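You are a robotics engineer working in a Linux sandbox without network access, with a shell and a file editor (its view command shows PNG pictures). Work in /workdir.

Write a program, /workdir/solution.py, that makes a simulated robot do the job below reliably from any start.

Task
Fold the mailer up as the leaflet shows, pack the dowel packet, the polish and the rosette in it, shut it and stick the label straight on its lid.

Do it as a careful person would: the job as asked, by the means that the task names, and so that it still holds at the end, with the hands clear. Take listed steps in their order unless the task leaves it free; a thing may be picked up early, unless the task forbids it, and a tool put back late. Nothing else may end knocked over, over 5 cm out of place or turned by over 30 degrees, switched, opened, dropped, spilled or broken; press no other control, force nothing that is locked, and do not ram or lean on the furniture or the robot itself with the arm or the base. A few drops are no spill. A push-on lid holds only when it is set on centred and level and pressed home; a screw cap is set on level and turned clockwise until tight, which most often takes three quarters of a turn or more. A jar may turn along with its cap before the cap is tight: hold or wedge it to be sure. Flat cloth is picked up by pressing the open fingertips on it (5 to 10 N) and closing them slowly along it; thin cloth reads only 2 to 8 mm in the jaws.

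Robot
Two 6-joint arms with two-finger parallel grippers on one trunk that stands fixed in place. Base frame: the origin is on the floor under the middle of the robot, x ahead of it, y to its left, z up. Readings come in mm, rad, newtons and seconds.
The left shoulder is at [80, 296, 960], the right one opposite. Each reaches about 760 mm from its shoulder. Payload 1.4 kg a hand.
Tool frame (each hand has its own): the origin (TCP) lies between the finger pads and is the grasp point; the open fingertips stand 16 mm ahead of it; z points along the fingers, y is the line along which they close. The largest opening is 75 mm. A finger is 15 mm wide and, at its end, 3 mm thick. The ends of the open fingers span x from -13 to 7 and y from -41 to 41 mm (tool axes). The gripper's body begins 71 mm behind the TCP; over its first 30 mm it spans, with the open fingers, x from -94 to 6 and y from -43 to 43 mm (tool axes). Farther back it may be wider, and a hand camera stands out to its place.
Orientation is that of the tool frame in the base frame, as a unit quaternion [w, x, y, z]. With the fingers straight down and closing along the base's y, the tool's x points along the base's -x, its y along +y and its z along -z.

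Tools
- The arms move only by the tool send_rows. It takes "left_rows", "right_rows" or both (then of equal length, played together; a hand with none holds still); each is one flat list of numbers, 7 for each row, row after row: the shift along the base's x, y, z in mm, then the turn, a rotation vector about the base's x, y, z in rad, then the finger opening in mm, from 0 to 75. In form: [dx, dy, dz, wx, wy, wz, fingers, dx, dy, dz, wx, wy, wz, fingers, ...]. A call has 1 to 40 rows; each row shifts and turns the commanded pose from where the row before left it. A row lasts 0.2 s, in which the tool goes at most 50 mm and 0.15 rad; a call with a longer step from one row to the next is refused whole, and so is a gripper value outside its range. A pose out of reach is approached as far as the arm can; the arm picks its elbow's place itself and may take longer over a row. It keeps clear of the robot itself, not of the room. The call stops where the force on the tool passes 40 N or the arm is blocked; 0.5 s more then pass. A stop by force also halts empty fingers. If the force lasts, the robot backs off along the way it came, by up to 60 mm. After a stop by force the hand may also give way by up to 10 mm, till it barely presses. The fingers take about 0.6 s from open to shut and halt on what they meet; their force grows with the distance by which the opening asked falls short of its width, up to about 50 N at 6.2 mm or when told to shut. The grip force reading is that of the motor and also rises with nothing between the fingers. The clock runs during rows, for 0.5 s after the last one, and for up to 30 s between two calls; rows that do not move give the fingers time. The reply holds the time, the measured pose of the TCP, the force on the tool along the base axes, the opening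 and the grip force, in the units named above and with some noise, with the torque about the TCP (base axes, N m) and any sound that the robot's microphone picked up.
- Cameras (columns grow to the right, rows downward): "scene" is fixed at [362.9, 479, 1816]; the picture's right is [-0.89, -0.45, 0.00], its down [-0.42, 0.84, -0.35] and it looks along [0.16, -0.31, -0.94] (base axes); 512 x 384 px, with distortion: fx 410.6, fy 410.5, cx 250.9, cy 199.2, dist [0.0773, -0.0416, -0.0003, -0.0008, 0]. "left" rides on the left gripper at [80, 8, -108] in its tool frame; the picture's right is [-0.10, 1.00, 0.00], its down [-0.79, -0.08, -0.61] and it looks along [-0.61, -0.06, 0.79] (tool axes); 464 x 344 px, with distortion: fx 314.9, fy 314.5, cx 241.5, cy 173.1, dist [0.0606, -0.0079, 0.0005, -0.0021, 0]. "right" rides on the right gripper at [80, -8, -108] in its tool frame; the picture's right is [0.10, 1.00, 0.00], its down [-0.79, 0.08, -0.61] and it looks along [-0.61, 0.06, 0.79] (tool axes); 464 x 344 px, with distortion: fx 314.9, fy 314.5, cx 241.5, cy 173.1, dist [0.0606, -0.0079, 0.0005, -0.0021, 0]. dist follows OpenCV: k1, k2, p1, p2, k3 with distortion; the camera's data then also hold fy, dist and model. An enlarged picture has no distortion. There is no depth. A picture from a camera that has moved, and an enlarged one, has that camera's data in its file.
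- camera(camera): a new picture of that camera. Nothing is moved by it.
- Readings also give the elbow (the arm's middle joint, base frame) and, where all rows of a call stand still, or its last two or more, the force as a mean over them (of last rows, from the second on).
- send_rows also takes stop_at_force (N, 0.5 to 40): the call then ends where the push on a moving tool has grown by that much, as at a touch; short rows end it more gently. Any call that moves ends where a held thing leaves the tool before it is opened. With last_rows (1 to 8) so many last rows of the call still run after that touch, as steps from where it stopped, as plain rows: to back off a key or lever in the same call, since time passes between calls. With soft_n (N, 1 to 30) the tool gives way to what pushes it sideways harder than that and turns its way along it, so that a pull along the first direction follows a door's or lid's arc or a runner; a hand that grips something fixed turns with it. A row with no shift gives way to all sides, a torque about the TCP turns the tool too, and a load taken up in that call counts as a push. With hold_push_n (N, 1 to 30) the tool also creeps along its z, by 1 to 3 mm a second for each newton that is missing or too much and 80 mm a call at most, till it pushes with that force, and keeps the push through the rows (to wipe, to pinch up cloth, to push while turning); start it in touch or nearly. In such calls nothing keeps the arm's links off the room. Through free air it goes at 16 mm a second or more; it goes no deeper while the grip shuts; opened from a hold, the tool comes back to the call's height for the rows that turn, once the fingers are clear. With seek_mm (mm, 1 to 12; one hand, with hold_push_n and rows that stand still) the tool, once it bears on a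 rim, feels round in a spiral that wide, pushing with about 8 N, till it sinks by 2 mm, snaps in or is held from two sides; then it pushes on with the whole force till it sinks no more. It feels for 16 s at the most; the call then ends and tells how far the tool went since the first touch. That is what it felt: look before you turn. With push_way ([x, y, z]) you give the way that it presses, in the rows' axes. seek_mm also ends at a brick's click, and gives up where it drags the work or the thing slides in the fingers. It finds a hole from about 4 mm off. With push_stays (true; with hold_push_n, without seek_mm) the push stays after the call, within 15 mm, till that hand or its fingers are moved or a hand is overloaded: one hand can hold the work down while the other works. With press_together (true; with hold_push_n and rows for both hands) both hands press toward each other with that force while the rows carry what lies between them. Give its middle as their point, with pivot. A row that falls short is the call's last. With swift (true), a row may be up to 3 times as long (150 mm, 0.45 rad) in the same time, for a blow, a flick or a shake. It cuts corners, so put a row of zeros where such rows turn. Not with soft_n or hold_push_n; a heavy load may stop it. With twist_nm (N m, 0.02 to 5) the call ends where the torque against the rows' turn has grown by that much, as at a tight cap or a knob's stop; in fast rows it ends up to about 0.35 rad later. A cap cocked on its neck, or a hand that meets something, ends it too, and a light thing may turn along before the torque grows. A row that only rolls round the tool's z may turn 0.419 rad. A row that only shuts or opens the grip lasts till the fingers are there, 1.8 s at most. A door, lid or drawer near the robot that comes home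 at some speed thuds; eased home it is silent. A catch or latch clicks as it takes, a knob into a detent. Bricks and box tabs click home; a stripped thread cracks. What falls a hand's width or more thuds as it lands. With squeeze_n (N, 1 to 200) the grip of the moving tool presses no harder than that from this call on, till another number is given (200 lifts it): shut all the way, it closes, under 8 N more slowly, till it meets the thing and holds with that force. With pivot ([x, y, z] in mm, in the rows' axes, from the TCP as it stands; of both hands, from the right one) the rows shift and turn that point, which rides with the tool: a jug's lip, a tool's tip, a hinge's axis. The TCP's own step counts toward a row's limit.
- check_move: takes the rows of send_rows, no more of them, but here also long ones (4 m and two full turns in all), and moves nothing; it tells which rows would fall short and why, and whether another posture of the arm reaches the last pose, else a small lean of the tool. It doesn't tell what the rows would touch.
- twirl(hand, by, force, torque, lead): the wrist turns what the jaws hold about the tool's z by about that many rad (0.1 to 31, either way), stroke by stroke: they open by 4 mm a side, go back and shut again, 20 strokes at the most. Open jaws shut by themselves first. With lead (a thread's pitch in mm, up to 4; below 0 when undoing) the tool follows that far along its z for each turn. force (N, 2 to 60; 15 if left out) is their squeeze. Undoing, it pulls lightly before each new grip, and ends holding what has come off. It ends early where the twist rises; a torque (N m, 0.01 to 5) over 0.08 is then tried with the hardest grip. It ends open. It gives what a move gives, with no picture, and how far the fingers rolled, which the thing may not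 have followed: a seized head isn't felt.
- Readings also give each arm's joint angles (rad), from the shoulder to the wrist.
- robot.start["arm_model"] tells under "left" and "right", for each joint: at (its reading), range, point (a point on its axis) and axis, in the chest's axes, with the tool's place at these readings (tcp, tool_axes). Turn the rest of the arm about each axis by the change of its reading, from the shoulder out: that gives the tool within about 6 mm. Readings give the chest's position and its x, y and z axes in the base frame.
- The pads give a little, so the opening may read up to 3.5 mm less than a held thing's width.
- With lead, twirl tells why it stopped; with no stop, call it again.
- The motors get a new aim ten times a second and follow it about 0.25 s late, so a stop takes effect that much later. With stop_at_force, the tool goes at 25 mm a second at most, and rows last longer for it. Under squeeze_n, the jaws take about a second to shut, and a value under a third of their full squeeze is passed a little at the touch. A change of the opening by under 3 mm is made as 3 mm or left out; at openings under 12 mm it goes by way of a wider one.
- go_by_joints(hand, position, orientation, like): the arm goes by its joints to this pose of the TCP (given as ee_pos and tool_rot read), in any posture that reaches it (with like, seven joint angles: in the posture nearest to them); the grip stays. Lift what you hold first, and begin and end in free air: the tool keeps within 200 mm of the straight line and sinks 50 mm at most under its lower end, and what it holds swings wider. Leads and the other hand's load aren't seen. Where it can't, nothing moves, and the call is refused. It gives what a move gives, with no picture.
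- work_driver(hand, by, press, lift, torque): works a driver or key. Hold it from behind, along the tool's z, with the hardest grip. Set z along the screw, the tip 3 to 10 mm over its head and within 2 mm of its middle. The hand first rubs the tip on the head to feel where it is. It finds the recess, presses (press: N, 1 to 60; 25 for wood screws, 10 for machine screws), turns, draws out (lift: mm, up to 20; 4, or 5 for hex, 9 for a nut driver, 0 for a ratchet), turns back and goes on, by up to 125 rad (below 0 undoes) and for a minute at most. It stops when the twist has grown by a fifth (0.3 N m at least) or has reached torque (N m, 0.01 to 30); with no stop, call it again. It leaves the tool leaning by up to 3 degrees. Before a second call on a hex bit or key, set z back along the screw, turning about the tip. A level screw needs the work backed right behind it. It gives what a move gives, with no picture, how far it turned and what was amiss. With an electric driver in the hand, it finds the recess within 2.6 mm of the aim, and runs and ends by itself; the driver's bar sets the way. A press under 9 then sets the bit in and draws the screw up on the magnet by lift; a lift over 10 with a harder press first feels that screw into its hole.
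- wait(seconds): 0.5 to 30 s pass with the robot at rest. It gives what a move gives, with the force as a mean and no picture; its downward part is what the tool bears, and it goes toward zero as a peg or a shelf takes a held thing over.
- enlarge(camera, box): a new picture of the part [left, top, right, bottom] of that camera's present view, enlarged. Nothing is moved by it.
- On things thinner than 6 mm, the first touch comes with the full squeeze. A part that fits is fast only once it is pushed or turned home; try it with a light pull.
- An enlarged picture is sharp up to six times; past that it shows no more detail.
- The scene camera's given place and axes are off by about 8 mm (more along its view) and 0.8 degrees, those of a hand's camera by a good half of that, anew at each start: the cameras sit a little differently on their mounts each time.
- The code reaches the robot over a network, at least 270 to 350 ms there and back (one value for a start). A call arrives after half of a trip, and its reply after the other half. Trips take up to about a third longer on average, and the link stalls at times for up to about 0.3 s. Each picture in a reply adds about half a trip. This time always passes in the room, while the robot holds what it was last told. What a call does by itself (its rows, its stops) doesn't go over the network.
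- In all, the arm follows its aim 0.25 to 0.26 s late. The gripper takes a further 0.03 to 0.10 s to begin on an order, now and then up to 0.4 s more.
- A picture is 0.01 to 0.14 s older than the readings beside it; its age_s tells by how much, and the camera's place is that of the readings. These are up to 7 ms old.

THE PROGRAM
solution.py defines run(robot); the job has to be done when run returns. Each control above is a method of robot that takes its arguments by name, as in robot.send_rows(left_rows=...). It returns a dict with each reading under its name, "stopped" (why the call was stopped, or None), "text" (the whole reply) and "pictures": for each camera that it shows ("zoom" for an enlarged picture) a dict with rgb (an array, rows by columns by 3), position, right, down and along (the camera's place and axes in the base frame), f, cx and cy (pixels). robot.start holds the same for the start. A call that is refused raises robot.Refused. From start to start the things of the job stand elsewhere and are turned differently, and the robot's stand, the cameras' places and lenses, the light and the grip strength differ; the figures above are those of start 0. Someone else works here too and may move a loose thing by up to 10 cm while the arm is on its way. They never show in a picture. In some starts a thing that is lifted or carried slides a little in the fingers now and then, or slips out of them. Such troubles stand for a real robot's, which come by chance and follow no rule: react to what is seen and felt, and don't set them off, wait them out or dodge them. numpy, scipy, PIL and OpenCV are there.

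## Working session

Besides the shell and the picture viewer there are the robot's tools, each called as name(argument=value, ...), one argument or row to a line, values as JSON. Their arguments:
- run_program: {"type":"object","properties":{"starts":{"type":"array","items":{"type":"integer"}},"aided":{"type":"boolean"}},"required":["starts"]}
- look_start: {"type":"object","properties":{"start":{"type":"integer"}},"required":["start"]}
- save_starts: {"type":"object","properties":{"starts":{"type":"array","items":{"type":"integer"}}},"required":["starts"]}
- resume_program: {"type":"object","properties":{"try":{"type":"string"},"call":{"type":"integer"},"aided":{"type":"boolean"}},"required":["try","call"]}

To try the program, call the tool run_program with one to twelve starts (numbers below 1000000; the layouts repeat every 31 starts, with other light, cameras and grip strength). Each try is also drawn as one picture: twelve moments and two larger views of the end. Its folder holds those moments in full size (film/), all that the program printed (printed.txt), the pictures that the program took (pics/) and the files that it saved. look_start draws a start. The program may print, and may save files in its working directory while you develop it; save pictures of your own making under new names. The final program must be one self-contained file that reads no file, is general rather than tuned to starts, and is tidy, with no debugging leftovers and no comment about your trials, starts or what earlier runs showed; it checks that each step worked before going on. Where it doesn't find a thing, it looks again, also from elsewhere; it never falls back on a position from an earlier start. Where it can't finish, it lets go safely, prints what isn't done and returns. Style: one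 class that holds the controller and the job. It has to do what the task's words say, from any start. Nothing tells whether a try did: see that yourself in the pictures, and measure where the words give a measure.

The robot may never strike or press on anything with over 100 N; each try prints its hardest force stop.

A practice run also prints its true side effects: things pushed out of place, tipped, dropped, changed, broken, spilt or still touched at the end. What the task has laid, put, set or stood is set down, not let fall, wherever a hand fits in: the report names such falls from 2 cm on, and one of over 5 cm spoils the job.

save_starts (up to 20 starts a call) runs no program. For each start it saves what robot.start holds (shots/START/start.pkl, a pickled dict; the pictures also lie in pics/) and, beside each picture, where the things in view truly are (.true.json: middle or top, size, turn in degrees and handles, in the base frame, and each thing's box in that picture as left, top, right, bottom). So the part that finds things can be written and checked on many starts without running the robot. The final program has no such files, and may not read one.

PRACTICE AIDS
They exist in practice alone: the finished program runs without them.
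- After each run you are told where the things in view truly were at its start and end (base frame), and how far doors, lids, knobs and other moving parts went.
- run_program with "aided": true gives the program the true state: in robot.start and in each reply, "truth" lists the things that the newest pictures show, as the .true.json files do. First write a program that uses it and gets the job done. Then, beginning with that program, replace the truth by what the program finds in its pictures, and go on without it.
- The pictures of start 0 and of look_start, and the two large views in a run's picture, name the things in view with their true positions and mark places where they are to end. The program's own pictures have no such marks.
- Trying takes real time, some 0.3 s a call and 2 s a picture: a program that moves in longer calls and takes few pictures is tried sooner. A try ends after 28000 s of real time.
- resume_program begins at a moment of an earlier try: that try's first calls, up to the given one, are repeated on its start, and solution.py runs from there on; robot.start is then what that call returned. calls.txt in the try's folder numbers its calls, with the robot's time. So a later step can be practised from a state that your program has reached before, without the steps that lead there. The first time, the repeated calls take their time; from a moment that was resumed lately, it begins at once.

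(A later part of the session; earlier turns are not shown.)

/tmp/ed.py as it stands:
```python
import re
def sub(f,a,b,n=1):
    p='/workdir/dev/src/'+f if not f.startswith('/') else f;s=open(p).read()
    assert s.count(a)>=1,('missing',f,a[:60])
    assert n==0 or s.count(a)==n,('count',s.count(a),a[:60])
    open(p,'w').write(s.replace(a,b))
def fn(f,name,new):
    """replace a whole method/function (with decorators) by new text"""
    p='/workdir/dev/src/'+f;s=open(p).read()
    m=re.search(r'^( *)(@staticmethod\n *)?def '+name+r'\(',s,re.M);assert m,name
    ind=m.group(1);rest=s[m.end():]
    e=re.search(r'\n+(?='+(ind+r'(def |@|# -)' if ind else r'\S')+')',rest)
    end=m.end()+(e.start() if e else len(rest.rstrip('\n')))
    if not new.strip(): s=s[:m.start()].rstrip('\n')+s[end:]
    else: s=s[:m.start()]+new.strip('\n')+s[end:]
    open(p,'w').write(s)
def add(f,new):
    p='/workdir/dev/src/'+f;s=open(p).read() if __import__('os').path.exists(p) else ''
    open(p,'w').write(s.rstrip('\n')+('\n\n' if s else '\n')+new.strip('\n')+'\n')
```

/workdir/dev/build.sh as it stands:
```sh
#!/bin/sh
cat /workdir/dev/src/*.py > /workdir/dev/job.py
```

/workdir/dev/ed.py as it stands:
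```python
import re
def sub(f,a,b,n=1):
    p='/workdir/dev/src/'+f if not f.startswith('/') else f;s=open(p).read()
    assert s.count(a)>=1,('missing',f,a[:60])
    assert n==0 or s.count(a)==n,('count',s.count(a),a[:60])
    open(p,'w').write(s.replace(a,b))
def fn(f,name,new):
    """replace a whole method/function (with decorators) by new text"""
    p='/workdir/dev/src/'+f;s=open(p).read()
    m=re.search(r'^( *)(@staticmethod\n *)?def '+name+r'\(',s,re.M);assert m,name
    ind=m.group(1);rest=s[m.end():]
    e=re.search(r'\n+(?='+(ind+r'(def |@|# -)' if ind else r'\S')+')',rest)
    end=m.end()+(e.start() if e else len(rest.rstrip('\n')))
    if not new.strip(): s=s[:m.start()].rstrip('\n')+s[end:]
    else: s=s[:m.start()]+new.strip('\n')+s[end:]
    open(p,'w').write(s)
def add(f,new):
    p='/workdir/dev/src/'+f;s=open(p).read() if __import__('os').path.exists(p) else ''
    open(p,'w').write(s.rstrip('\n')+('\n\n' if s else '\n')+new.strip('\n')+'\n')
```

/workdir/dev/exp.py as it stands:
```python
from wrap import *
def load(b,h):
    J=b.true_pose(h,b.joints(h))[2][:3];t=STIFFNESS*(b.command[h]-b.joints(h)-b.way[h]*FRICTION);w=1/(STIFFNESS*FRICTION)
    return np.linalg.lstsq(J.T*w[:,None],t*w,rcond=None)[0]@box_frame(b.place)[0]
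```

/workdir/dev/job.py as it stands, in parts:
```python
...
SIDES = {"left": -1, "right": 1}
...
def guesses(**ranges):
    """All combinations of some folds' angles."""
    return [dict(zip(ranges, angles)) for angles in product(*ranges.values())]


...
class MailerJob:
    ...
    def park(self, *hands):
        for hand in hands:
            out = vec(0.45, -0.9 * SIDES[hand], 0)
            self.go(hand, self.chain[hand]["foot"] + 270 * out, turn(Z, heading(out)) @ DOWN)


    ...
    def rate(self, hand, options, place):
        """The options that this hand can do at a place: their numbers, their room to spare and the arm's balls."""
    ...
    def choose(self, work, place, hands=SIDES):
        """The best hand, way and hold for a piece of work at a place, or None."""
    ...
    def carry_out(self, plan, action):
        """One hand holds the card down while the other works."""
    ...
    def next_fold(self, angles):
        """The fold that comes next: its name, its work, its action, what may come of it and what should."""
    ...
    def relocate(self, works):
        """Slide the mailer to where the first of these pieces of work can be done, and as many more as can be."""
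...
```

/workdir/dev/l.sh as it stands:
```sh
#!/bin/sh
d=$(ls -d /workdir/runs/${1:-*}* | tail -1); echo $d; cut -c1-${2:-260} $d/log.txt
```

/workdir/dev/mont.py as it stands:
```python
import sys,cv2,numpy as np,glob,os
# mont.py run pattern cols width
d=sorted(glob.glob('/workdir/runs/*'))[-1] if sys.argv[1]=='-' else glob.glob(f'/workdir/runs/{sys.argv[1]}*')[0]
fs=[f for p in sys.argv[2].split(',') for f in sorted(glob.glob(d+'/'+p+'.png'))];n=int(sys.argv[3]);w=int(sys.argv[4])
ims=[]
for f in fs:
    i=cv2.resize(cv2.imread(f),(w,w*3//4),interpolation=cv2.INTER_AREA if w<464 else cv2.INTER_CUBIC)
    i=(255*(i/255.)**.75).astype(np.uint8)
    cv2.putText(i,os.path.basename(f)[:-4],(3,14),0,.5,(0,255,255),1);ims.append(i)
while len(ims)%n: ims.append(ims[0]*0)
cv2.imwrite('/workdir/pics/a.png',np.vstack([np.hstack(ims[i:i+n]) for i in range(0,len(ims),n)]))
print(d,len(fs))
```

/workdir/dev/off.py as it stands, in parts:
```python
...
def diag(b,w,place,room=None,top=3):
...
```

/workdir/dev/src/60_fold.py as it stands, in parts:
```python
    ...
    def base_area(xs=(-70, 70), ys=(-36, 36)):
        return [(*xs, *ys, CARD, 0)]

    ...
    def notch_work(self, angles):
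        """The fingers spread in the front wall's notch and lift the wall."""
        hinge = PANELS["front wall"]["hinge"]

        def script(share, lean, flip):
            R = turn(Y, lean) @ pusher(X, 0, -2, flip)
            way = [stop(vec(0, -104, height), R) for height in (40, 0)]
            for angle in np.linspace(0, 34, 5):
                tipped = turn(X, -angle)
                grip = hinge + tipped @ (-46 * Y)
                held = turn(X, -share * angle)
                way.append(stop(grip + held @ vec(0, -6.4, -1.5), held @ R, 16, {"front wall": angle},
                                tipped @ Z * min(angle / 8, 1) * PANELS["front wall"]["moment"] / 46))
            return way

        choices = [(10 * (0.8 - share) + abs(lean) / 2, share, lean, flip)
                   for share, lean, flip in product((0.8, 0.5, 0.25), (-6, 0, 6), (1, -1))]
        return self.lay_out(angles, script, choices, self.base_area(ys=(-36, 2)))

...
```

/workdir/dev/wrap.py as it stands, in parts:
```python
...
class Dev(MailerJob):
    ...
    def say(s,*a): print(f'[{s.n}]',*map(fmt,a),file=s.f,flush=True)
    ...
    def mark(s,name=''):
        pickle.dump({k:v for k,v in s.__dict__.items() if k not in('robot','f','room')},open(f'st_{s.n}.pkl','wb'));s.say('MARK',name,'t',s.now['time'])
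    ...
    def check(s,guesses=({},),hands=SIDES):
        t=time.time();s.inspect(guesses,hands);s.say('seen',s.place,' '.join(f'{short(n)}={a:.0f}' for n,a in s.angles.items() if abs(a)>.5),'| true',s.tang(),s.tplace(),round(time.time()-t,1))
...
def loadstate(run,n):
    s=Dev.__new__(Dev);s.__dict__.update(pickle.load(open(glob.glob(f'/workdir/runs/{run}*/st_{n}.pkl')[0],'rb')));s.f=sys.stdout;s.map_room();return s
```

```bash
cd /workdir/dev; cat > /tmp/t4.py <<'E'
import sys; sys.path.insert(0,'/workdir/dev')
from off import *
b=loadstate('043',309);b.angles['lid']=6.;b.angles['back wall']=0.
angles=b.angles;works=[]
while f:=b.next_fold(angles):
    t=time.time();works.append(f[1]());angles={**angles,**f[4]};print(f[0],round(time.time()-t,1),len(works[-1]['holds']['tip']))
def show(p): print(p and (p['hand'],p['settings'],round(p['score'],1),p['hold'][0]['tip'].round(),p['hold'][0]['R'][:,2].round(2),p['hold'][0]['opening'],p['strain'].round(2)))
for place in [(430,60,-90),(460,60,-90),(430,100,-45),(430,100,-135),(430,60,0)]:
  place=vec(*place);print(place)
  for w in works[1:]:
    print([(len(b.rate(h,w,place)[0]),len(b.rate(OTHER[h],w['holds'],place)[0])) for h in SIDES],end=' ');show(b.choose(w,place))
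diag(b,works[1],vec(430,60,-90))
E
python3 /tmp/t4.py 2>&1 | sed 's/np.float64//g' | tail -42
```

```text
raise the back wall 1.3 400
lift the front wall 2.0 359
raise the front wall 2.1 12
raise the front wall 1.2 400
[430.  60. -90.]
[(3, 183), (3, 238)] None
[(16, 8), (14, 8)] ('right', (5.5, -75, (35, 0), 35, -1), (-2.5), array([-32.,  -8.,   7.]), array([ 0.03,  0.56, -0.83]), (62.0), (1.0))
[(32, 87), (28, 121)] ('right', (1.5, 75, (45, 45), 15, -1), (-1.5), array([-169.,    1.,    6.]), array([ 0.4 ,  0.11, -0.91]), (62.0), (0.88))
[460.  60. -90.]
[(3, 172), (2, 233)] None
[(51, 8), (42, 8)] None
[(36, 71), (27, 109)] ('right', (1.5, 75, (45, 45), 15, -1), (-0.2), array([-169.,    1.,    6.]), array([ 0.4 ,  0.11, -0.91]), (62.0), (0.88))
[430. 100. -45.]
[(3, 255), (1, 167)] None
[(20, 11), (61, 7)] ('left', (3.5, -30, (45, 45), -35, 1), (-4.2), array([ 41., -29.,   5.]), array([-0.32,  0.02, -0.95]), (0.0), (0.56))
[(18, 24), (49, 67)] ('right', (0.0, 30, (45, 45), 0, -1), (-15.9), array([-168.,    6.,    7.]), array([ 0.57,  0.02, -0.82]), (62.0), (1.29))
[ 430.  100. -135.]
[(3, 58), (1, 256)] None
[(40, 2), (0, 10)] None
[(37, 47), (2, 82)] None
[430.  60.   0.]
[(0, 201), (3, 61)] None
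[(0, 7), (31, 3)] None
[(0, 19), (22, 17)] None
left 17 (8.5, 0.25, 6, -1) gap 8.5 stop 6 ball 35 [-44.0, 0.0, -182.0, 0.0, 38.0] at [ 19. -20. 197.] slack 0.42 stop 6 joint 3
left 13 (8.5, 0.25, -6, -1) gap 8.5 stop 6 ball 35 [-44.0, 0.0, -182.0, 0.0, 38.0] at [-19. -20. 197.] slack 0.62 stop 6 joint 3
left 15 (5.5, 0.25, 0, -1) gap 8.3 stop 6 ball 35 [-44.0, 0.0, -182.0, 0.0, 38.0] at [  0. -20. 198.] slack 0.53 stop 6 joint 3
  holds for right 183 of 359
right 13 (8.5, 0.25, -6, -1) gap 8.5 stop 6 ball 35 [-44.0, 0.0, -182.0, 0.0, 38.0] at [-19. -20. 197.] slack 0.2 stop 6 joint 3
right 17 (8.5, 0.25, 6, -1) gap 8.5 stop 6 ball 35 [-44.0, 0.0, -182.0, 0.0, 38.0] at [ 19. -20. 197.] slack 0.6 stop 6 joint 3
right 15 (5.5, 0.25, 0, -1) gap 8.3 stop 6 ball 35 [-44.0, 0.0, -182.0, 0.0, 38.0] at [ -0. -20. 198.] slack 0.44 stop 6 joint 3
  holds for left 238 of 359
```

```bash
cd /workdir/dev; cat > /tmp/e1.py <<'E'
from ed import *
sub('60_fold.py','np.linspace(0, 34, 5)','np.linspace(0, 54, 7)')
sub('60_fold.py','(10 * (0.8 - share) + abs(lean) / 2, share, lean, flip)','(10 * (0.6 - share) + abs(lean) / 2, share, lean, flip)')
sub('60_fold.py','product((0.8, 0.5, 0.25), (-6, 0, 6), (1, -1))]','product((0.6, 0.4, 0.2), (-6, 0, 6), (1, -1))]')
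sub('60_fold.py','choices, self.base_area(ys=(-36, 2)))','choices, self.base_area(ys=(-30, 15)))')
E
PYTHONPATH=. python3 /tmp/e1.py && sh build.sh; cat > ../solution.py <<'E'
import sys; sys.path.insert(0,'/workdir/dev')
from exp import *
def run(robot):
    b=Dev(robot,('043',309))
    try:
        b.angles['lid']=6.;b.angles['back wall']=0.
        b.park(*SIDES);b.check(guesses(lid=(0,6,12)));b.mark()
        w=b.notch_work(b.angles);plan=b.choose(w,b.place)
        if not plan: plan=b.relocate([w]);b.mark()
        b.carry_out(plan,b.lift_by_notch)
        b.check(guesses(**{'front wall':range(0,50,5)}));b.mark()
    except Exception: b.say(traceback.format_exc())
E
```

```text
(no output)
```

resume_program(
  try="043_start20",
  call=309,
  aided=true,
)

```text
start 20: the program ran to its end; ended at 1033 s after 87 calls; force stops 0; side effects: none; picture: runs/044_start20/film.png
truly, at the start (base frame, mm): mailer middle [453.0, 93.0, 741.0], turned -108.0 degrees; dowel packet middle [427.0, -198.0, 750.0], turned 113.0 degrees; mailer inside top [456.0, 92.0, 743.0], turned -108.0 degrees; polish middle [323.0, -365.0, 749.0], turned -75.0 degrees; rosette middle [418.0, -281.0, 749.0], turned 3.0 degrees; label middle [587.0, -159.0, 815.0], turned -59.0 degrees; mailer right front ear middle [346.0, 10.0, 741.0], turned to -0.0 degrees (shut 90.0, open 0.0); mailer front wall middle [378.0, 117.0, 741.0], turned to 0.0 degrees (shut 90.0, open 0.0); mailer right outer wall middle [416.0, -21.0, 741.0], turned to -0.0 degrees (shut 90.0, open 0.0); mailer right wall top middle [407.0, -49.0, 741.0], turned to -0.0 degrees (shut 90.0, open 0.0); mailer right inner wall middle [398.0, -77.0, 741.0], turned to 0.0 degrees (shut 90.0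, open 0.0); mailer left front ear middle [413.0, 224.0, 741.0], turned to -0.0 degrees (shut 90.0, open 0.0); mailer right back ear middle [492.0, -37.0, 741.0], turned to 0.0 degrees (shut 90.0, open 0.0); mailer back wall middle [527.0, 70.0, 741.0], turned to -0.0 degrees (shut 90.0, open 0.0); mailer left outer wall middle [489.0, 208.0, 741.0], turned to -0.0 degrees (shut 90.0, open 0.0); label feeder middle [624.0, -137.0, 777.0], turned -59.0 degrees
truly, at the end (base frame, mm): mailer middle [493.0, 91.0, 742.0], turned -8.0 degrees; mailer inside top [493.0, 95.0, 743.0], turned -8.0 degrees; polish middle [323.0, -365.0, 749.0], turned -75.0 degrees; rosette middle [418.0, -281.0, 749.0], turned 3.0 degrees; label middle [587.0, -159.0, 815.0], turned -59.0 degrees; mailer front wall middle [482.0, 15.0, 742.0], turned to -0.0 degrees (shut 90.0, open 0.0); mailer right front ear middle [593.0, 0.0, 742.0], turned to 0.1 degrees (shut 90.0, open 0.0); mailer left front ear middle [371.0, 32.0, 742.0], turned to 0.2 degrees (shut 90.0, open 0.0); mailer right outer wall middle [611.0, 74.0, 742.0], turned to -0.0 degrees (shut 90.0, open 0.0); mailer left outer wall middle [374.0, 109.0, 742.0], turned to -0.0 degrees (shut 90.0, open 0.0); mailer lid middle [514.0, 244.0, 747.0], turned to 6.5 degrees (shut 90.0, open 0.0); label feeder middle [624.0, -137.0, 777.0], turned -59.0 degrees; mailer right wall top middle [641.0, 70.0, 742.0], turned to 0.0 degrees (shut 90.0, open 0.0); mailer back wall middle [504.0, 169.0, 742.0], turned to -0.0 degrees (shut 90.0, open 0.0); mailer left wall top middle [344.0, 113.0, 742.0], turned to 0.0 degrees (shut 90.0, open 0.0); mailer tuck flap middle [525.0, 316.0, 756.0], turned to 0.6 degrees (shut 90.0, open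 0.0)
truly, parts that move: mailer right front ear turns from 90 (shut) to 0 (open) degrees: -0 at the start, -0 to 0.1 on the way, 0.1 at the end; mailer front wall turns from 90 (shut) to 0 (open) degrees: 0 at the start, -0.1 to 0 on the way, -0 at the end; mailer right outer wall turns from 90 (shut) to 0 (open) degrees: -0 at the start, -0 to -0 on the way, -0 at the end; mailer right wall top turns from 90 (shut) to 0 (open) degrees: -0 at the start, -0 to -0 on the way, 0 at the end; mailer right inner wall turns from 90 (shut) to 0 (open) degrees: 0 at the start, 0 to 0 on the way, 0 at the end; mailer left front ear turns from 90 (shut) to 0 (open) degrees: -0 at the start, -0 to 0.2 on the way, 0.2 at the end; mailer right back ear turns from 90 (shut) to 0 (open) degrees: 0 at the start, 0 to 0.1 on the way, 0.1 at the end; mailer back wall turns from 90 (shut) to 0 (open) degrees: -0 at the start, -0.1 to -0 on the way, -0 at the end
```

```bash
cd /workdir/dev; sh l.sh; python3 mont.py - 'p*' 3 500
```

```text
/workdir/runs/044_start20
[314] judge 69.7 287 62 91
[314] seen [472.7, 76.1, -21.1] l=7 | true rbe=0 l=6 t=0 (([475.0, 84.0, 743.0], -20.0), ([474.0, 80.0, 742.0], -20.0)) 4.6
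[314] MARK  t 795.0
[314] best 50.0 1 120
[314] target [442.7, 16.1, 16.4] ('right', 6, array([442.70837675,  16.08425756,  16.41478805]))
[322] touch r tipM [0.3, -106.2, -1.0] err [0.3, -0.2, -1.0] rerr 0.4 F [0.6, 0.3, 8.6] g 0.0
[323] in r tipM [-0.5, -105.2, -0.2] err [-0.5, -2.6, 0.8] rerr 0.5 F [-0.9, -5.1, 4.8] g 0.0
[324] spread r tipM [7.4, -104.3, 0.6] err [7.4, -1.8, 1.6] rerr 1.7 F [0.9, -2.3, 7.6] g 17.4
[327] judge 78.3 309 0 0
[327] seen [477.0, 79.5, -19.5] l=6 | true rfe=0 fw=0 lfe=0 rbe=0 l=6 (([477.0, 86.0, 743.0], -19.0), ([475.0, 82.0, 742.0], -19.0)) 3.7
[327] target [442.7, 16.1, 16.4] ('right', 6, array([447.00521424,  19.48020176,  17.95974162]))
[332] touch r tipM [-0.5, -107.2, -0.7] err [-0.5, -1.2, -0.7] rerr 0.6 F [0.5, 2.0, 9.0] g 0.0
[333] in r tipM [-2.2, -106.2, -0.2] err [-2.2, -3.7, 0.5] rerr 0.9 F [-1.1, -5.0, 5.4] g 0.0
[334] spread r tipM [7.5, -105.2, 0.8] err [7.5, -2.7, 1.4] rerr 1.6 F [2.2, -0.2, 8.4] g 17.7
[337] judge 74.3 288 0 0
[337] seen [479.0, 81.3, -17.8] l=6 | true rfe=0 lfe=0 rbe=0 bw=0 (([478.0, 86.0, 743.0], -17.0), ([477.0, 82.0, 742.0], -17.0)) 3.1
[337] target [442.7, 16.1, 16.4] ('right', 6, array([448.95280315,  21.30647729,  19.68915555]))
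[344] touch r tipM [1.2, -104.7, -0.9] err [1.2, 1.3, -0.9] rerr 0.4 F [0.6, 1.4, 9.2] g 0.0
[345] in r tipM [-0.7, -103.9, -0.0] err [-0.7, -1.4, 0.9] rerr 0.6 F [-0.0, -4.5, 5.0] g 0.0
[346] spread r tipM [7.8, -102.4, 0.9] err [7.8, 0.1, 1.7] rerr 1.5 F [2.3, 1.4, 10.2] g 17.1
[349] judge 61.2 330 0 0
[349] seen [481.9, 84.9, -16.0] l=6 | true rfe=0 lfe=0 rbe=0 (([481.0, 89.0, 743.0], -15.0), ([480.0, 85.0, 742.0], -15.0)) 3.4
[349] target [442.7, 16.1, 16.4] ('right', 6, array([436.87636254,   9.90717482,  14.00256117]))
[354] touch r tipM [-2.1, -105.3, -0.7] err [-2.1, 0.7, -0.7] rerr 0.4 F [-1.1, -1.3, 8.5] g 0.0
[355] in r tipM [-1.2, -105.4, -0.1] err [-1.2, -2.8, 0.6] rerr 0.6 F [-1.2, -4.0, 6.1] g 0.0
[356] spread r tipM [9.0, -104.7, 1.0] err [9.0, -2.1, 1.7] rerr 1.9 F [2.6, 0.1, 7.9] g 18.0
[359] judge 76.3 287 0 0
[359] seen [486.0, 84.8, -14.2] l=6 | true rfe=0 lfe=0 rbe=0 bw=0 (([484.0, 91.0, 743.0], -14.0), ([483.0, 87.0, 742.0], -14.0)) 3.7
[359] target [442.7, 16.1, 16.4] ('right', 6, array([440.98935998,   9.83826215,  15.80034609]))
[367] touch r tipM [0.7, -106.7, -0.7] err [0.7, -0.7, -0.7] rerr 0.5 F [-0.3, -1.0, 9.2] g 0.0
[368] in r tipM [-1.0, -104.7, -0.1] err [-1.0, -2.2, 0.5] rerr 0.5 F [-1.3, -4.7, 6.0] g 0.0
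[369] spread r tipM [8.0, -104.2, 0.9] err [8.0, -1.6, 1.5] rerr 1.8 F [0.4, -2.1, 6.9] g 17.1
[372] judge 76.6 355 0 0
[372] seen [487.5, 86.5, -12.3] l=6 | true rfe=0 lfe=0 (([488.0, 91.0, 743.0], -12.0), ([487.0, 87.0, 742.0], -12.0)) 3.7
[372] target [442.7, 16.1, 16.4] ('right', 6, array([442.53252134,  11.50186056,  17.68387299]))
[378] touch r tipM [-2.0, -105.4, -0.8] err [-2.0, 0.6, -0.8] rerr 0.1 F [-0.4, -1.5, 9.4] g 0.0
[379] in r tipM [-0.8, -105.2, 0.3] err [-0.8, -2.7, 1.2] rerr 0.6 F [-2.4, -5.1, 6.0] g 0.0
[380] spread r tipM [9.3, -103.7, 1.7] err [9.3, -1.1, 2.6] rerr 2.0 F [3.0, 1.1, 10.3] g 17.4
[383] judge 71.4 315 0 0
[383] seen [490.5, 88.4, -10.8] l=7 | true rfe=0 lfe=0 (([490.0, 93.0, 743.0], -10.0), ([489.0, 89.0, 742.0], -10.0)) 3.6
[383] target [442.7, 16.1, 16.4] ('right', 6, array([445.52915633,  13.38688085,  19.24806378]))
[391] touch r tipM [-0.5, -103.1, -0.2] err [-0.5, 2.9, -0.2] rerr 0.5 F [1.1, 2.3, 9.5] g 0.0
[392] in r tipM [0.3, -103.0, 0.5] err [0.3, -0.4, 0.6] rerr 0.2 F [1.5, -1.4, 6.1] g 0.0
[393] spread r tipM [11.2, -103.0, 0.8] err [11.2, -0.5, 0.9] rerr 2.5 F [2.1, 0.8, 8.2] g 17.4
[396] judge 89.7 302 0 0
[396] seen [489.8, 87.4, -8.9] l=7 | true rfe=0 lfe=0 l=6 t=0 (([493.0, 95.0, 743.0], -8.0), ([493.0, 91.0, 742.0], -8.0)) 5.9
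[396] Traceback (most recent call last):
  File "solution.py", line 9, in run
    if not plan: plan=b.relocate([w]);b.mark()
                      ~~~~~~~~~~^^^^^
  File "/workdir/dev/job.py", line 1599, in relocate
    raise Failure("the mailer could not be slid to where the hands reach it")
job.Failure: the mailer could not be slid to where the hands reach it

/workdir/runs/044_start20 8
```

```bash
cd /workdir/runs; grep -il "drag" */solution.py; for d in 01[0-9]* 02[0-9]*; do echo "$d: $(cat $d/log.txt $d/printed.txt 2>/dev/null | awk '{print $2}' | grep -v '^[0-9\[]' | uniq | head -12 | tr '\n' ' ' | cut -c1-150)"; done
```

```text
010_start20: r l MARK l h0 l h1 l h2 l h3 l 
011_start20: r l MARK l g0 l g1 l h0 l h1 l 
012_start20: r l MARK l f0 l g0 l h05 l h10 l 
013_start20: r l MARK l f0 l g0 l h03 l h06 l 
014_start20: r l MARK l g0 l h06 l h12 l h20 l 
015_start20: r VARIANT l h8_12_3 l i8_12_3 VARIANT l h8_25_3 l i8_25_3 VARIANT 
016_start20: r touch pre lift a b c l k0a k0b l k1a 
017_start20: l k0a k0b l k1a k1b l k2a k2b l k3a k3b 
018_start20: d0 goal d1 goal d2 goal d3 goal d4 goal d5 goal 
019_start20: true s True left right left right MARK 
020_start20: lag true s True lag left lag right lag left right MARK 
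021_start20: lag TEXT lag TEXT true RuntimeWarning: vec(o.real,o.imag,np.degrees(np.angle(z))) RuntimeWarning: = RuntimeWarning: vec(o.real,o.imag,np.degrees(np.an
022_start20: lag TEXT lag TEXT true s True lag TEXT lag TEXT lag 
023_start20: TEXT every left every MARK 
024_start20: lag true s True lag left lag right lag left right MARK 
025_start20: {'hand': -0.74801838, TEXT hold TEXT touch pre lift scooped TEXT back under 
026_start20: MARK --- pre lift fw=0 --- pre lift fw=1 --- pre lift 
027_start20: --- at pre lift rest --- at pre lift fw=0 lift fw=0 
028_start20: --- at pre lift rest --- at pre lift rest --- at 
029_start20: r ((0, STOPPED TEXT ((0, TEXT ((0, TEXT ((10, TEXT ((20, TEXT 
```

View /workdir/pics/a.png

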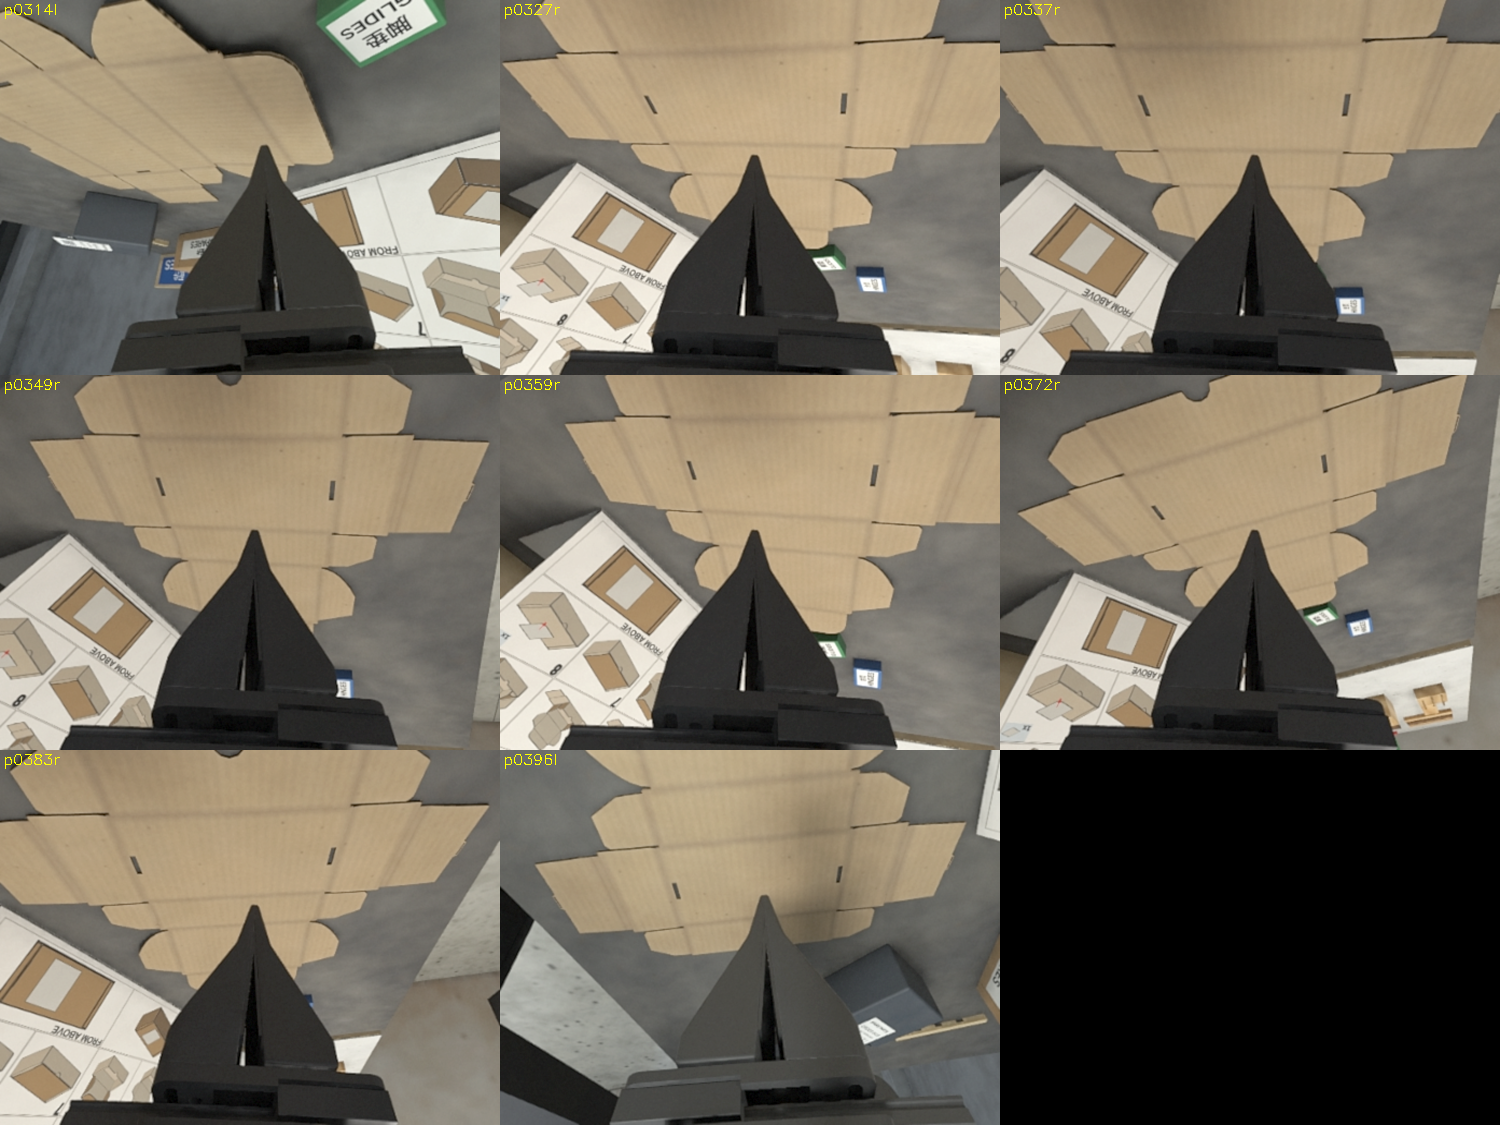

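```bash
cd /workdir/runs; for r in 029 030 031; do echo "== $r"; tail -n +3 $r*/solution.py | cut -c1-220 | head -30; grep -v TEXT $r*/log.txt | cut -c1-200 | head -16; done
```

```text
== 029
def run(robot):
    b=Dev(robot,('026',55));h='left';M=box_frame(b.place)[0];b.tq('right')
    p=vec(-25,-135,0)
    for tilt,lean in((0,0),(30,0),(0,30)):
        b.go(h,*b.at(p+40*Z,pusher(Y,tilt,lean,-1),0)[:3]);b.move(h,b.at(p),step=5)
        for F in [(0,0,-10),(0,0,-25),(0,5,-25),(0,10,-25),(0,15,-25),(0,20,-25),(0,0,-25),(0,-10,-25),(0,-20,-25),(0,0,-25),(10,0,-25),(20,0,-25),(0,0,-25)]:
            b.move(h,b.at(p,force=vec(*F)),rest=2);b.tq(h,(F,(b.force(h)@M).round(1).tolist(),(b.tip(h)-p).round().tolist()))
        b.lift_off(h)
[55]  r lag [1.1, 8.9, 3.5, 0.4, 8.6, -2.0] tq [2.5, 11.54, 6.19, 0.61, 1.59, -0.46] K [130.0, 74.0, 100.0, 89.0, 11.0, 13.0] F [4.9, -2.2, 22.2]
[58] ((0, 0, -10), [-1.5, 0.4, 14.1], [-4.0, -6.0, -3.0]) l lag [0.3, 3.1, 1.6, -0.3, 1.1, 0.2] tq [0.47, 4.01, 2.27, -0.03, 0.23, -0.01] K [97.0, 75.0, 83.0, 7.0, 12.0, -2.0] F [0.8, 1.3, 14.1]
[59] ((0, 0, -25), [-2.8, 0.5, 27.0], [-3.0, -10.0, -6.0]) l lag [0.4, 5.8, 2.9, -0.5, 2.3, 0.3] tq [0.81, 7.6, 4.19, -0.12, 0.49, 0.07] K [126.0, 76.0, 83.0, 14.0, 12.0, 15.0] F [1.4, 2.5, 27.0]
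[60] ((0, 5, -25), [-1.3, -2.4, 25.1], [-3.0, -5.0, -3.0]) l lag [0.2, 5.1, 1.6, -2.7, 2.6, 1.0] tq [0.26, 6.57, 2.74, -0.74, 0.71, 0.18] K [94.0, 73.0, 97.0, 16.0, 15.0, 10.0] F [-1.9, 2.0, 25.1]
[61] ((0, 10, -25), [-0.5, -5.3, 19.0], [-3.0, -4.0, -3.0]) l lag [0.1, 3.6, -0.2, -6.3, 2.8, 1.4] tq [-0.07, 4.2, 0.45, -1.55, 0.55, 0.28] K [-28.0, 68.0, -126.0, 14.0, 11.0, 12.0] F [-4.9, 2.2, 19.0
[62] ((0, 15, -25), [0.2, -7.6, 13.8], [-3.0, -2.0, -2.0]) l lag [-0.1, 2.6, -1.4, -8.6, 2.9, 1.6] tq [-0.35, 2.29, -1.3, -2.04, 0.53, 0.33] K [221.0, 51.0, 53.0, 14.0, 11.0, 12.0] F [-7.3, 2.2, 13.8]
[63] ((0, 20, -25), [0.8, -8.5, 8.2], [-3.0, -1.0, -2.0]) l lag [-0.3, 1.4, -2.3, -11.2, 2.9, 1.9] tq [-0.54, 0.51, -2.52, -2.22, 0.41, 0.33] K [110.0, 21.0, 64.0, 11.0, 8.0, 10.0] F [-8.3, 1.9, 8.2]
[64] ((0, 0, -25), [-2.1, 1.3, 26.5], [-3.0, -8.0, -4.0]) l lag [0.5, 5.2, 4.1, -1.9, 2.5, 0.3] tq [0.67, 7.64, 4.41, -0.03, 0.56, 0.02] K [80.0, 83.0, 62.0, 1.0, 13.0, 4.0] F [1.9, 1.6, 26.5]
[65] ((0, -10, -25), [-4.3, 4.0, 32.3], [-4.0, -14.0, -7.0]) l lag [1.1, 7.1, 5.8, 4.2, 2.3, -0.8] tq [1.39, 9.73, 6.37, 0.61, 0.44, -0.09] K [71.0, 79.0, 63.0, 8.0, 11.0, 6.0] F [5.1, 2.8, 32.3]
[66] STOPPED stopped in row 4 (left hand): the force on the tool passed its limit at 43 N (the readings are from after the stop); the commanded pose is now the measured one
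[66] ((0, -20, -25), [-0.4, 0.1, 3.1], [-2.0, -9.0, -2.0]) l lag [0.0, 0.0, 0.0, 0.0, 0.0, 0.0] tq [0.2, 0.9, 0.53, 0.03, 0.04, -0.07] K [inf, inf, inf, inf, inf, -inf] F [0.2, 0.4, 3.1]
[67] ((0, 0, -25), [-4.1, -0.7, 29.0], [-3.0, -10.0, -6.0]) l lag [0.6, 5.0, 2.2, -1.0, 2.0, 0.9] tq [1.18, 7.95, 3.83, -0.6, 0.4, 0.11] K [108.0, 92.0, 99.0, 34.0, 12.0, 7.0] F [0.6, 4.1, 29.0]
[68] ((10, 0, -25), [-9.4, 0.1, 33.1], [-1.0, -13.0, -7.0]) l lag [2.4, 4.8, 3.8, -2.5, -1.7, 0.4] tq [2.82, 9.17, 4.69, -0.53, -0.38, 0.01] K [67.0, 108.0, 70.0, 12.0, 13.0, 2.0] F [3.1, 8.9, 33.1]
[69] ((20, 0, -25), [-14.6, 0.5, 33.7], [0.0, -14.0, -6.0]) l lag [3.8, 5.1, 3.7, -2.5, -5.2, 0.2] tq [4.43, 9.38, 4.91, -0.46, -0.97, -0.07] K [66.0, 105.0, 77.0, 11.0, 11.0, -21.0] F [5.1, 13.7, 33.
[70] ((0, 0, -25), [-2.3, 0.8, 31.1], [-2.0, -13.0, -7.0]) l lag [0.4, 5.1, 3.4, -1.8, 2.3, 0.5] tq [0.69, 8.78, 4.75, -0.26, 0.76, 0.07] K [106.0, 99.0, 81.0, 8.0, 19.0, 8.0] F [1.5, 1.9, 31.1]
[75] ((0, 0, -10), [-4.0, -14.0, 30.2], [-3.0, -9.0, -2.0]) l lag [0.4, 3.5, 0.6, 3.4, 1.4, -0.6] tq [0.65, 5.07, -1.23, 0.44, 0.49, -0.03] K [88.0, 82.0, -118.0, 7.0, 20.0, 3.0] F [-12.0, 8.2, 30.2]
== 030
def run(robot):
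    b=Dev(robot,('026',55));name='front wall';h='left';M=box_frame(b.place)[0]
    b.move('right',b.at(vec(50,35,3),force=-25*Z),rest=1);b.st('right')
    edge=vec(-25,-103.8,0)
    b.go(h,*b.at(edge-7*Y+40*Z,pusher(Y,5,0,-1),0)[:3])
    for tilt,F,op,step in [(0,10,0,4),(8,10,0,4),(-8,10,0,4),(0,10,50,4),(0,7,0,4),(0,13,0,4)]:
        R=pusher(Y,tilt,0,-1);fw=turn(X,tilt)@Y
        off=fw*op/2+(0 if op>0 else -3)*Y   # centre relative to the working face
        def P(y,z,**k): return b.at(edge+off+vec(0,y,z),**k)
        b.move(h,P(-5,22,R=R,opening=abs(op)),exact=1);b.move(h,P(-5,8),step=4,exact=.8)
        for z in (3,1,-.5,-2,-3.5,-5,-7):
            b.move(h,P(-5,z),step=3,rest=1)
            if b.force(h)[2]>3.: break
        z=(b.tip(h)-off)[2];b.say('---',tilt,F,op,'z',z,b.force(h)[2])
        b.move(h,P(-5,z),P(0,z),step=3);b.say('at',b.tip(h)-off-edge,b.force(h)@M)
        b.move(h,*[P(0,z,force=F*u*Y-3*Z) for u in(.1,.3,.5,.7,.9,1)],rest=2);b.say('pre',b.tip(h)-off-edge,b.force(h)@M)
        for a in (0,8,16,24,32):
            b.move(h,P(52*(1-cos(a)),z+52*sin(a),force=F*vec(0,cos(a),-sin(a))+2.5*vec(0,sin(a),cos(a))),step=step,rest=1);t=b.tip(h)-off-edge;b.say('lift',a,t,b.force(h)@M)
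            if t[1]>25: break
            if t[2]>1.5: b.look(h);b.say(b.tang(),b.truth['mailer inside']['top'],b.truth['mailer inside']['yaw'])
        b.move(h,P(3,z+20),P(-8,z+14),P(-8,35),step=8);b.look(h);b.say('rest',b.tang())
        if b.truth['mailer front wall']['now']>1:
            b.move(h,b.at(edge+vec(0,12,35),pusher(Y,0,0,-1),0),b.at(edge+vec(0,12,3)),b.at(edge+vec(0,12,3),force=-6*Z),b.at(edge+vec(0,12,30)),b.at(edge+vec(0,-8,35)),step=8);b.look(h);b.say('flat',b.tang())
[56]  r tipM [52.9, 33.3, -6.2] err [2.9, -1.7, -9.2] rerr 4.0 F [-0.6, 1.5, 25.2] g 0.0
[69] --- 0 10 0 z -0.9 4.3
[70] at [1.1, 0.3, 0.8] [0.5, -1.5, 0.7]
[71] STOPPED stopped in row 9 (left hand): the arm was blocked (hand on something outside); the commanded pose is now the measured one
[71] pre [-0.8, 2.7, -0.5] [0.7, -0.9, -0.6]
[72] STOPPED stopped in row 5 (left hand): the arm was blocked (hand on something outside); the commanded pose is now the measured one
[72] lift 0 [-8.6, 11.5, 1.8] [0.3, -0.6, -0.5]
[73] fw=0 row=0 rbe=0 bw=0 [467.0, 93.0, 743.0] -110.0
[74] lift 8 [0.8, 97.0, 46.9] [-0.3, 1.4, -0.4]
[76] rest fw=0 rbe=0
[87] --- 8 10 0 z -0.6 3.9
[88] at [-0.3, -4.9, -0.7] [-0.6, -3.3, 3.0]
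[89] pre [-7.0, 81.2, 31.8] [-0.4, -0.8, -1.2]
[90] lift 0 [-4.9, 95.6, 47.7] [0.4, -0.9, -0.5]
[92] rest fw=0 rbe=0
[104] --- -8 10 0 z -0.2 4.5
== 031
def run(robot):
    b=Dev(robot,('026',55));name='front wall';h='left';M=box_frame(b.place)[0]
    b.move('right',b.at(vec(50,35,3),force=-25*Z),rest=1);b.st('right')
    edge=vec(-25,-103.8,0)
    op=60
    b.go(h,*b.at(edge+23*Y+40*Z,pusher(Y,5,0,-1),op)[:3])
    for tilt,F in [(8,3),(8,4.5),(16,4.5),(8,6)]:
        R=pusher(Y,tilt,0,-1);fw=turn(X,tilt)@Y
        off=fw*op/2
        def P(y,z,**k): return b.at(edge+off+vec(0,y,z),**k)
        b.move(h,P(-5,22,R=R,opening=abs(op)),exact=1);b.move(h,P(-5,8),step=4,exact=.8)
        for z in (3,1,-.5,-2,-3.5,-5,-7):
            b.move(h,P(-5,z),step=3,rest=1)
            if b.force(h)[2]>3.: break
        z=(b.tip(h)-off)[2];b.say('---',tilt,F,op,'z',z,b.force(h)[2])
        b.move(h,P(-5,z),P(0,z),step=3);b.say('at',b.tip(h)-off-edge,b.force(h)@M)
        b.move(h,*[P(0,z,force=F*u*Y-2*Z) for u in(.2,.4,.6,.8,.9,1)],rest=2);b.say('pre',b.tip(h)-off-edge,b.force(h)@M)
        for a in (0,8,16,24,32):
            b.move(h,P(52*(1-cos(a)),z+52*sin(a),force=F*vec(0,cos(a),-sin(a))+2.5*vec(0,sin(a),cos(a))),step=4,rest=1);t=b.tip(h)-off-edge;b.say('lift',a,t,b.force(h)@M)
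            if t[1]>20: break
            if t[2]>1.5: b.look(h);b.say(b.tang(),b.truth['mailer inside']['top'],b.truth['mailer inside']['yaw'])
        b.move(h,P(3,z+20),P(-8,z+14),P(-8,35),step=8);b.look(h);b.say('rest',b.tang());b.mark()
        if b.truth['mailer front wall']['now']>4: break
[56]  r tipM [52.9, 33.3, -6.2] err [2.9, -1.7, -9.2] rerr 4.0 F [-0.6, 1.5, 25.2] g 0.0
[69] --- 8 3 60 z -0.5 4.6
[70] at [0.6, -0.4, 0.8] [0.7, -1.6, 0.3]
[71] pre [0.7, 1.6, 0.2] [0.3, -3.7, -0.5]
[72] lift 0 [1.1, 2.3, 1.8] [-1.6, -4.1, -1.1]
[73] fw=1 [456.0, 92.0, 743.0] -108.0
[74] lift 8 [1.2, 30.6, 23.3] [0.1, 0.9, 0.2]
[76] rest fw=0
[76] MARK  t 190.0
[86] --- 8 4.5 60 z -0.7 3.3
[87] at [-0.3, -4.7, -1.0] [-0.6, -3.0, 1.5]
[88] pre [-2.7, 2.7, 0.9] [-0.2, -4.0, -1.0]
[89] lift 0 [-2.1, 3.8, 1.6] [-1.2, -4.4, -1.6]
[90] fw=0 [457.0, 92.0, 743.0] -108.0
[91] lift 8 [-2.3, 3.3, 5.5] [-0.8, -4.2, -2.8]
[92] fw=6 [457.0, 92.0, 743.0] -108.0
```

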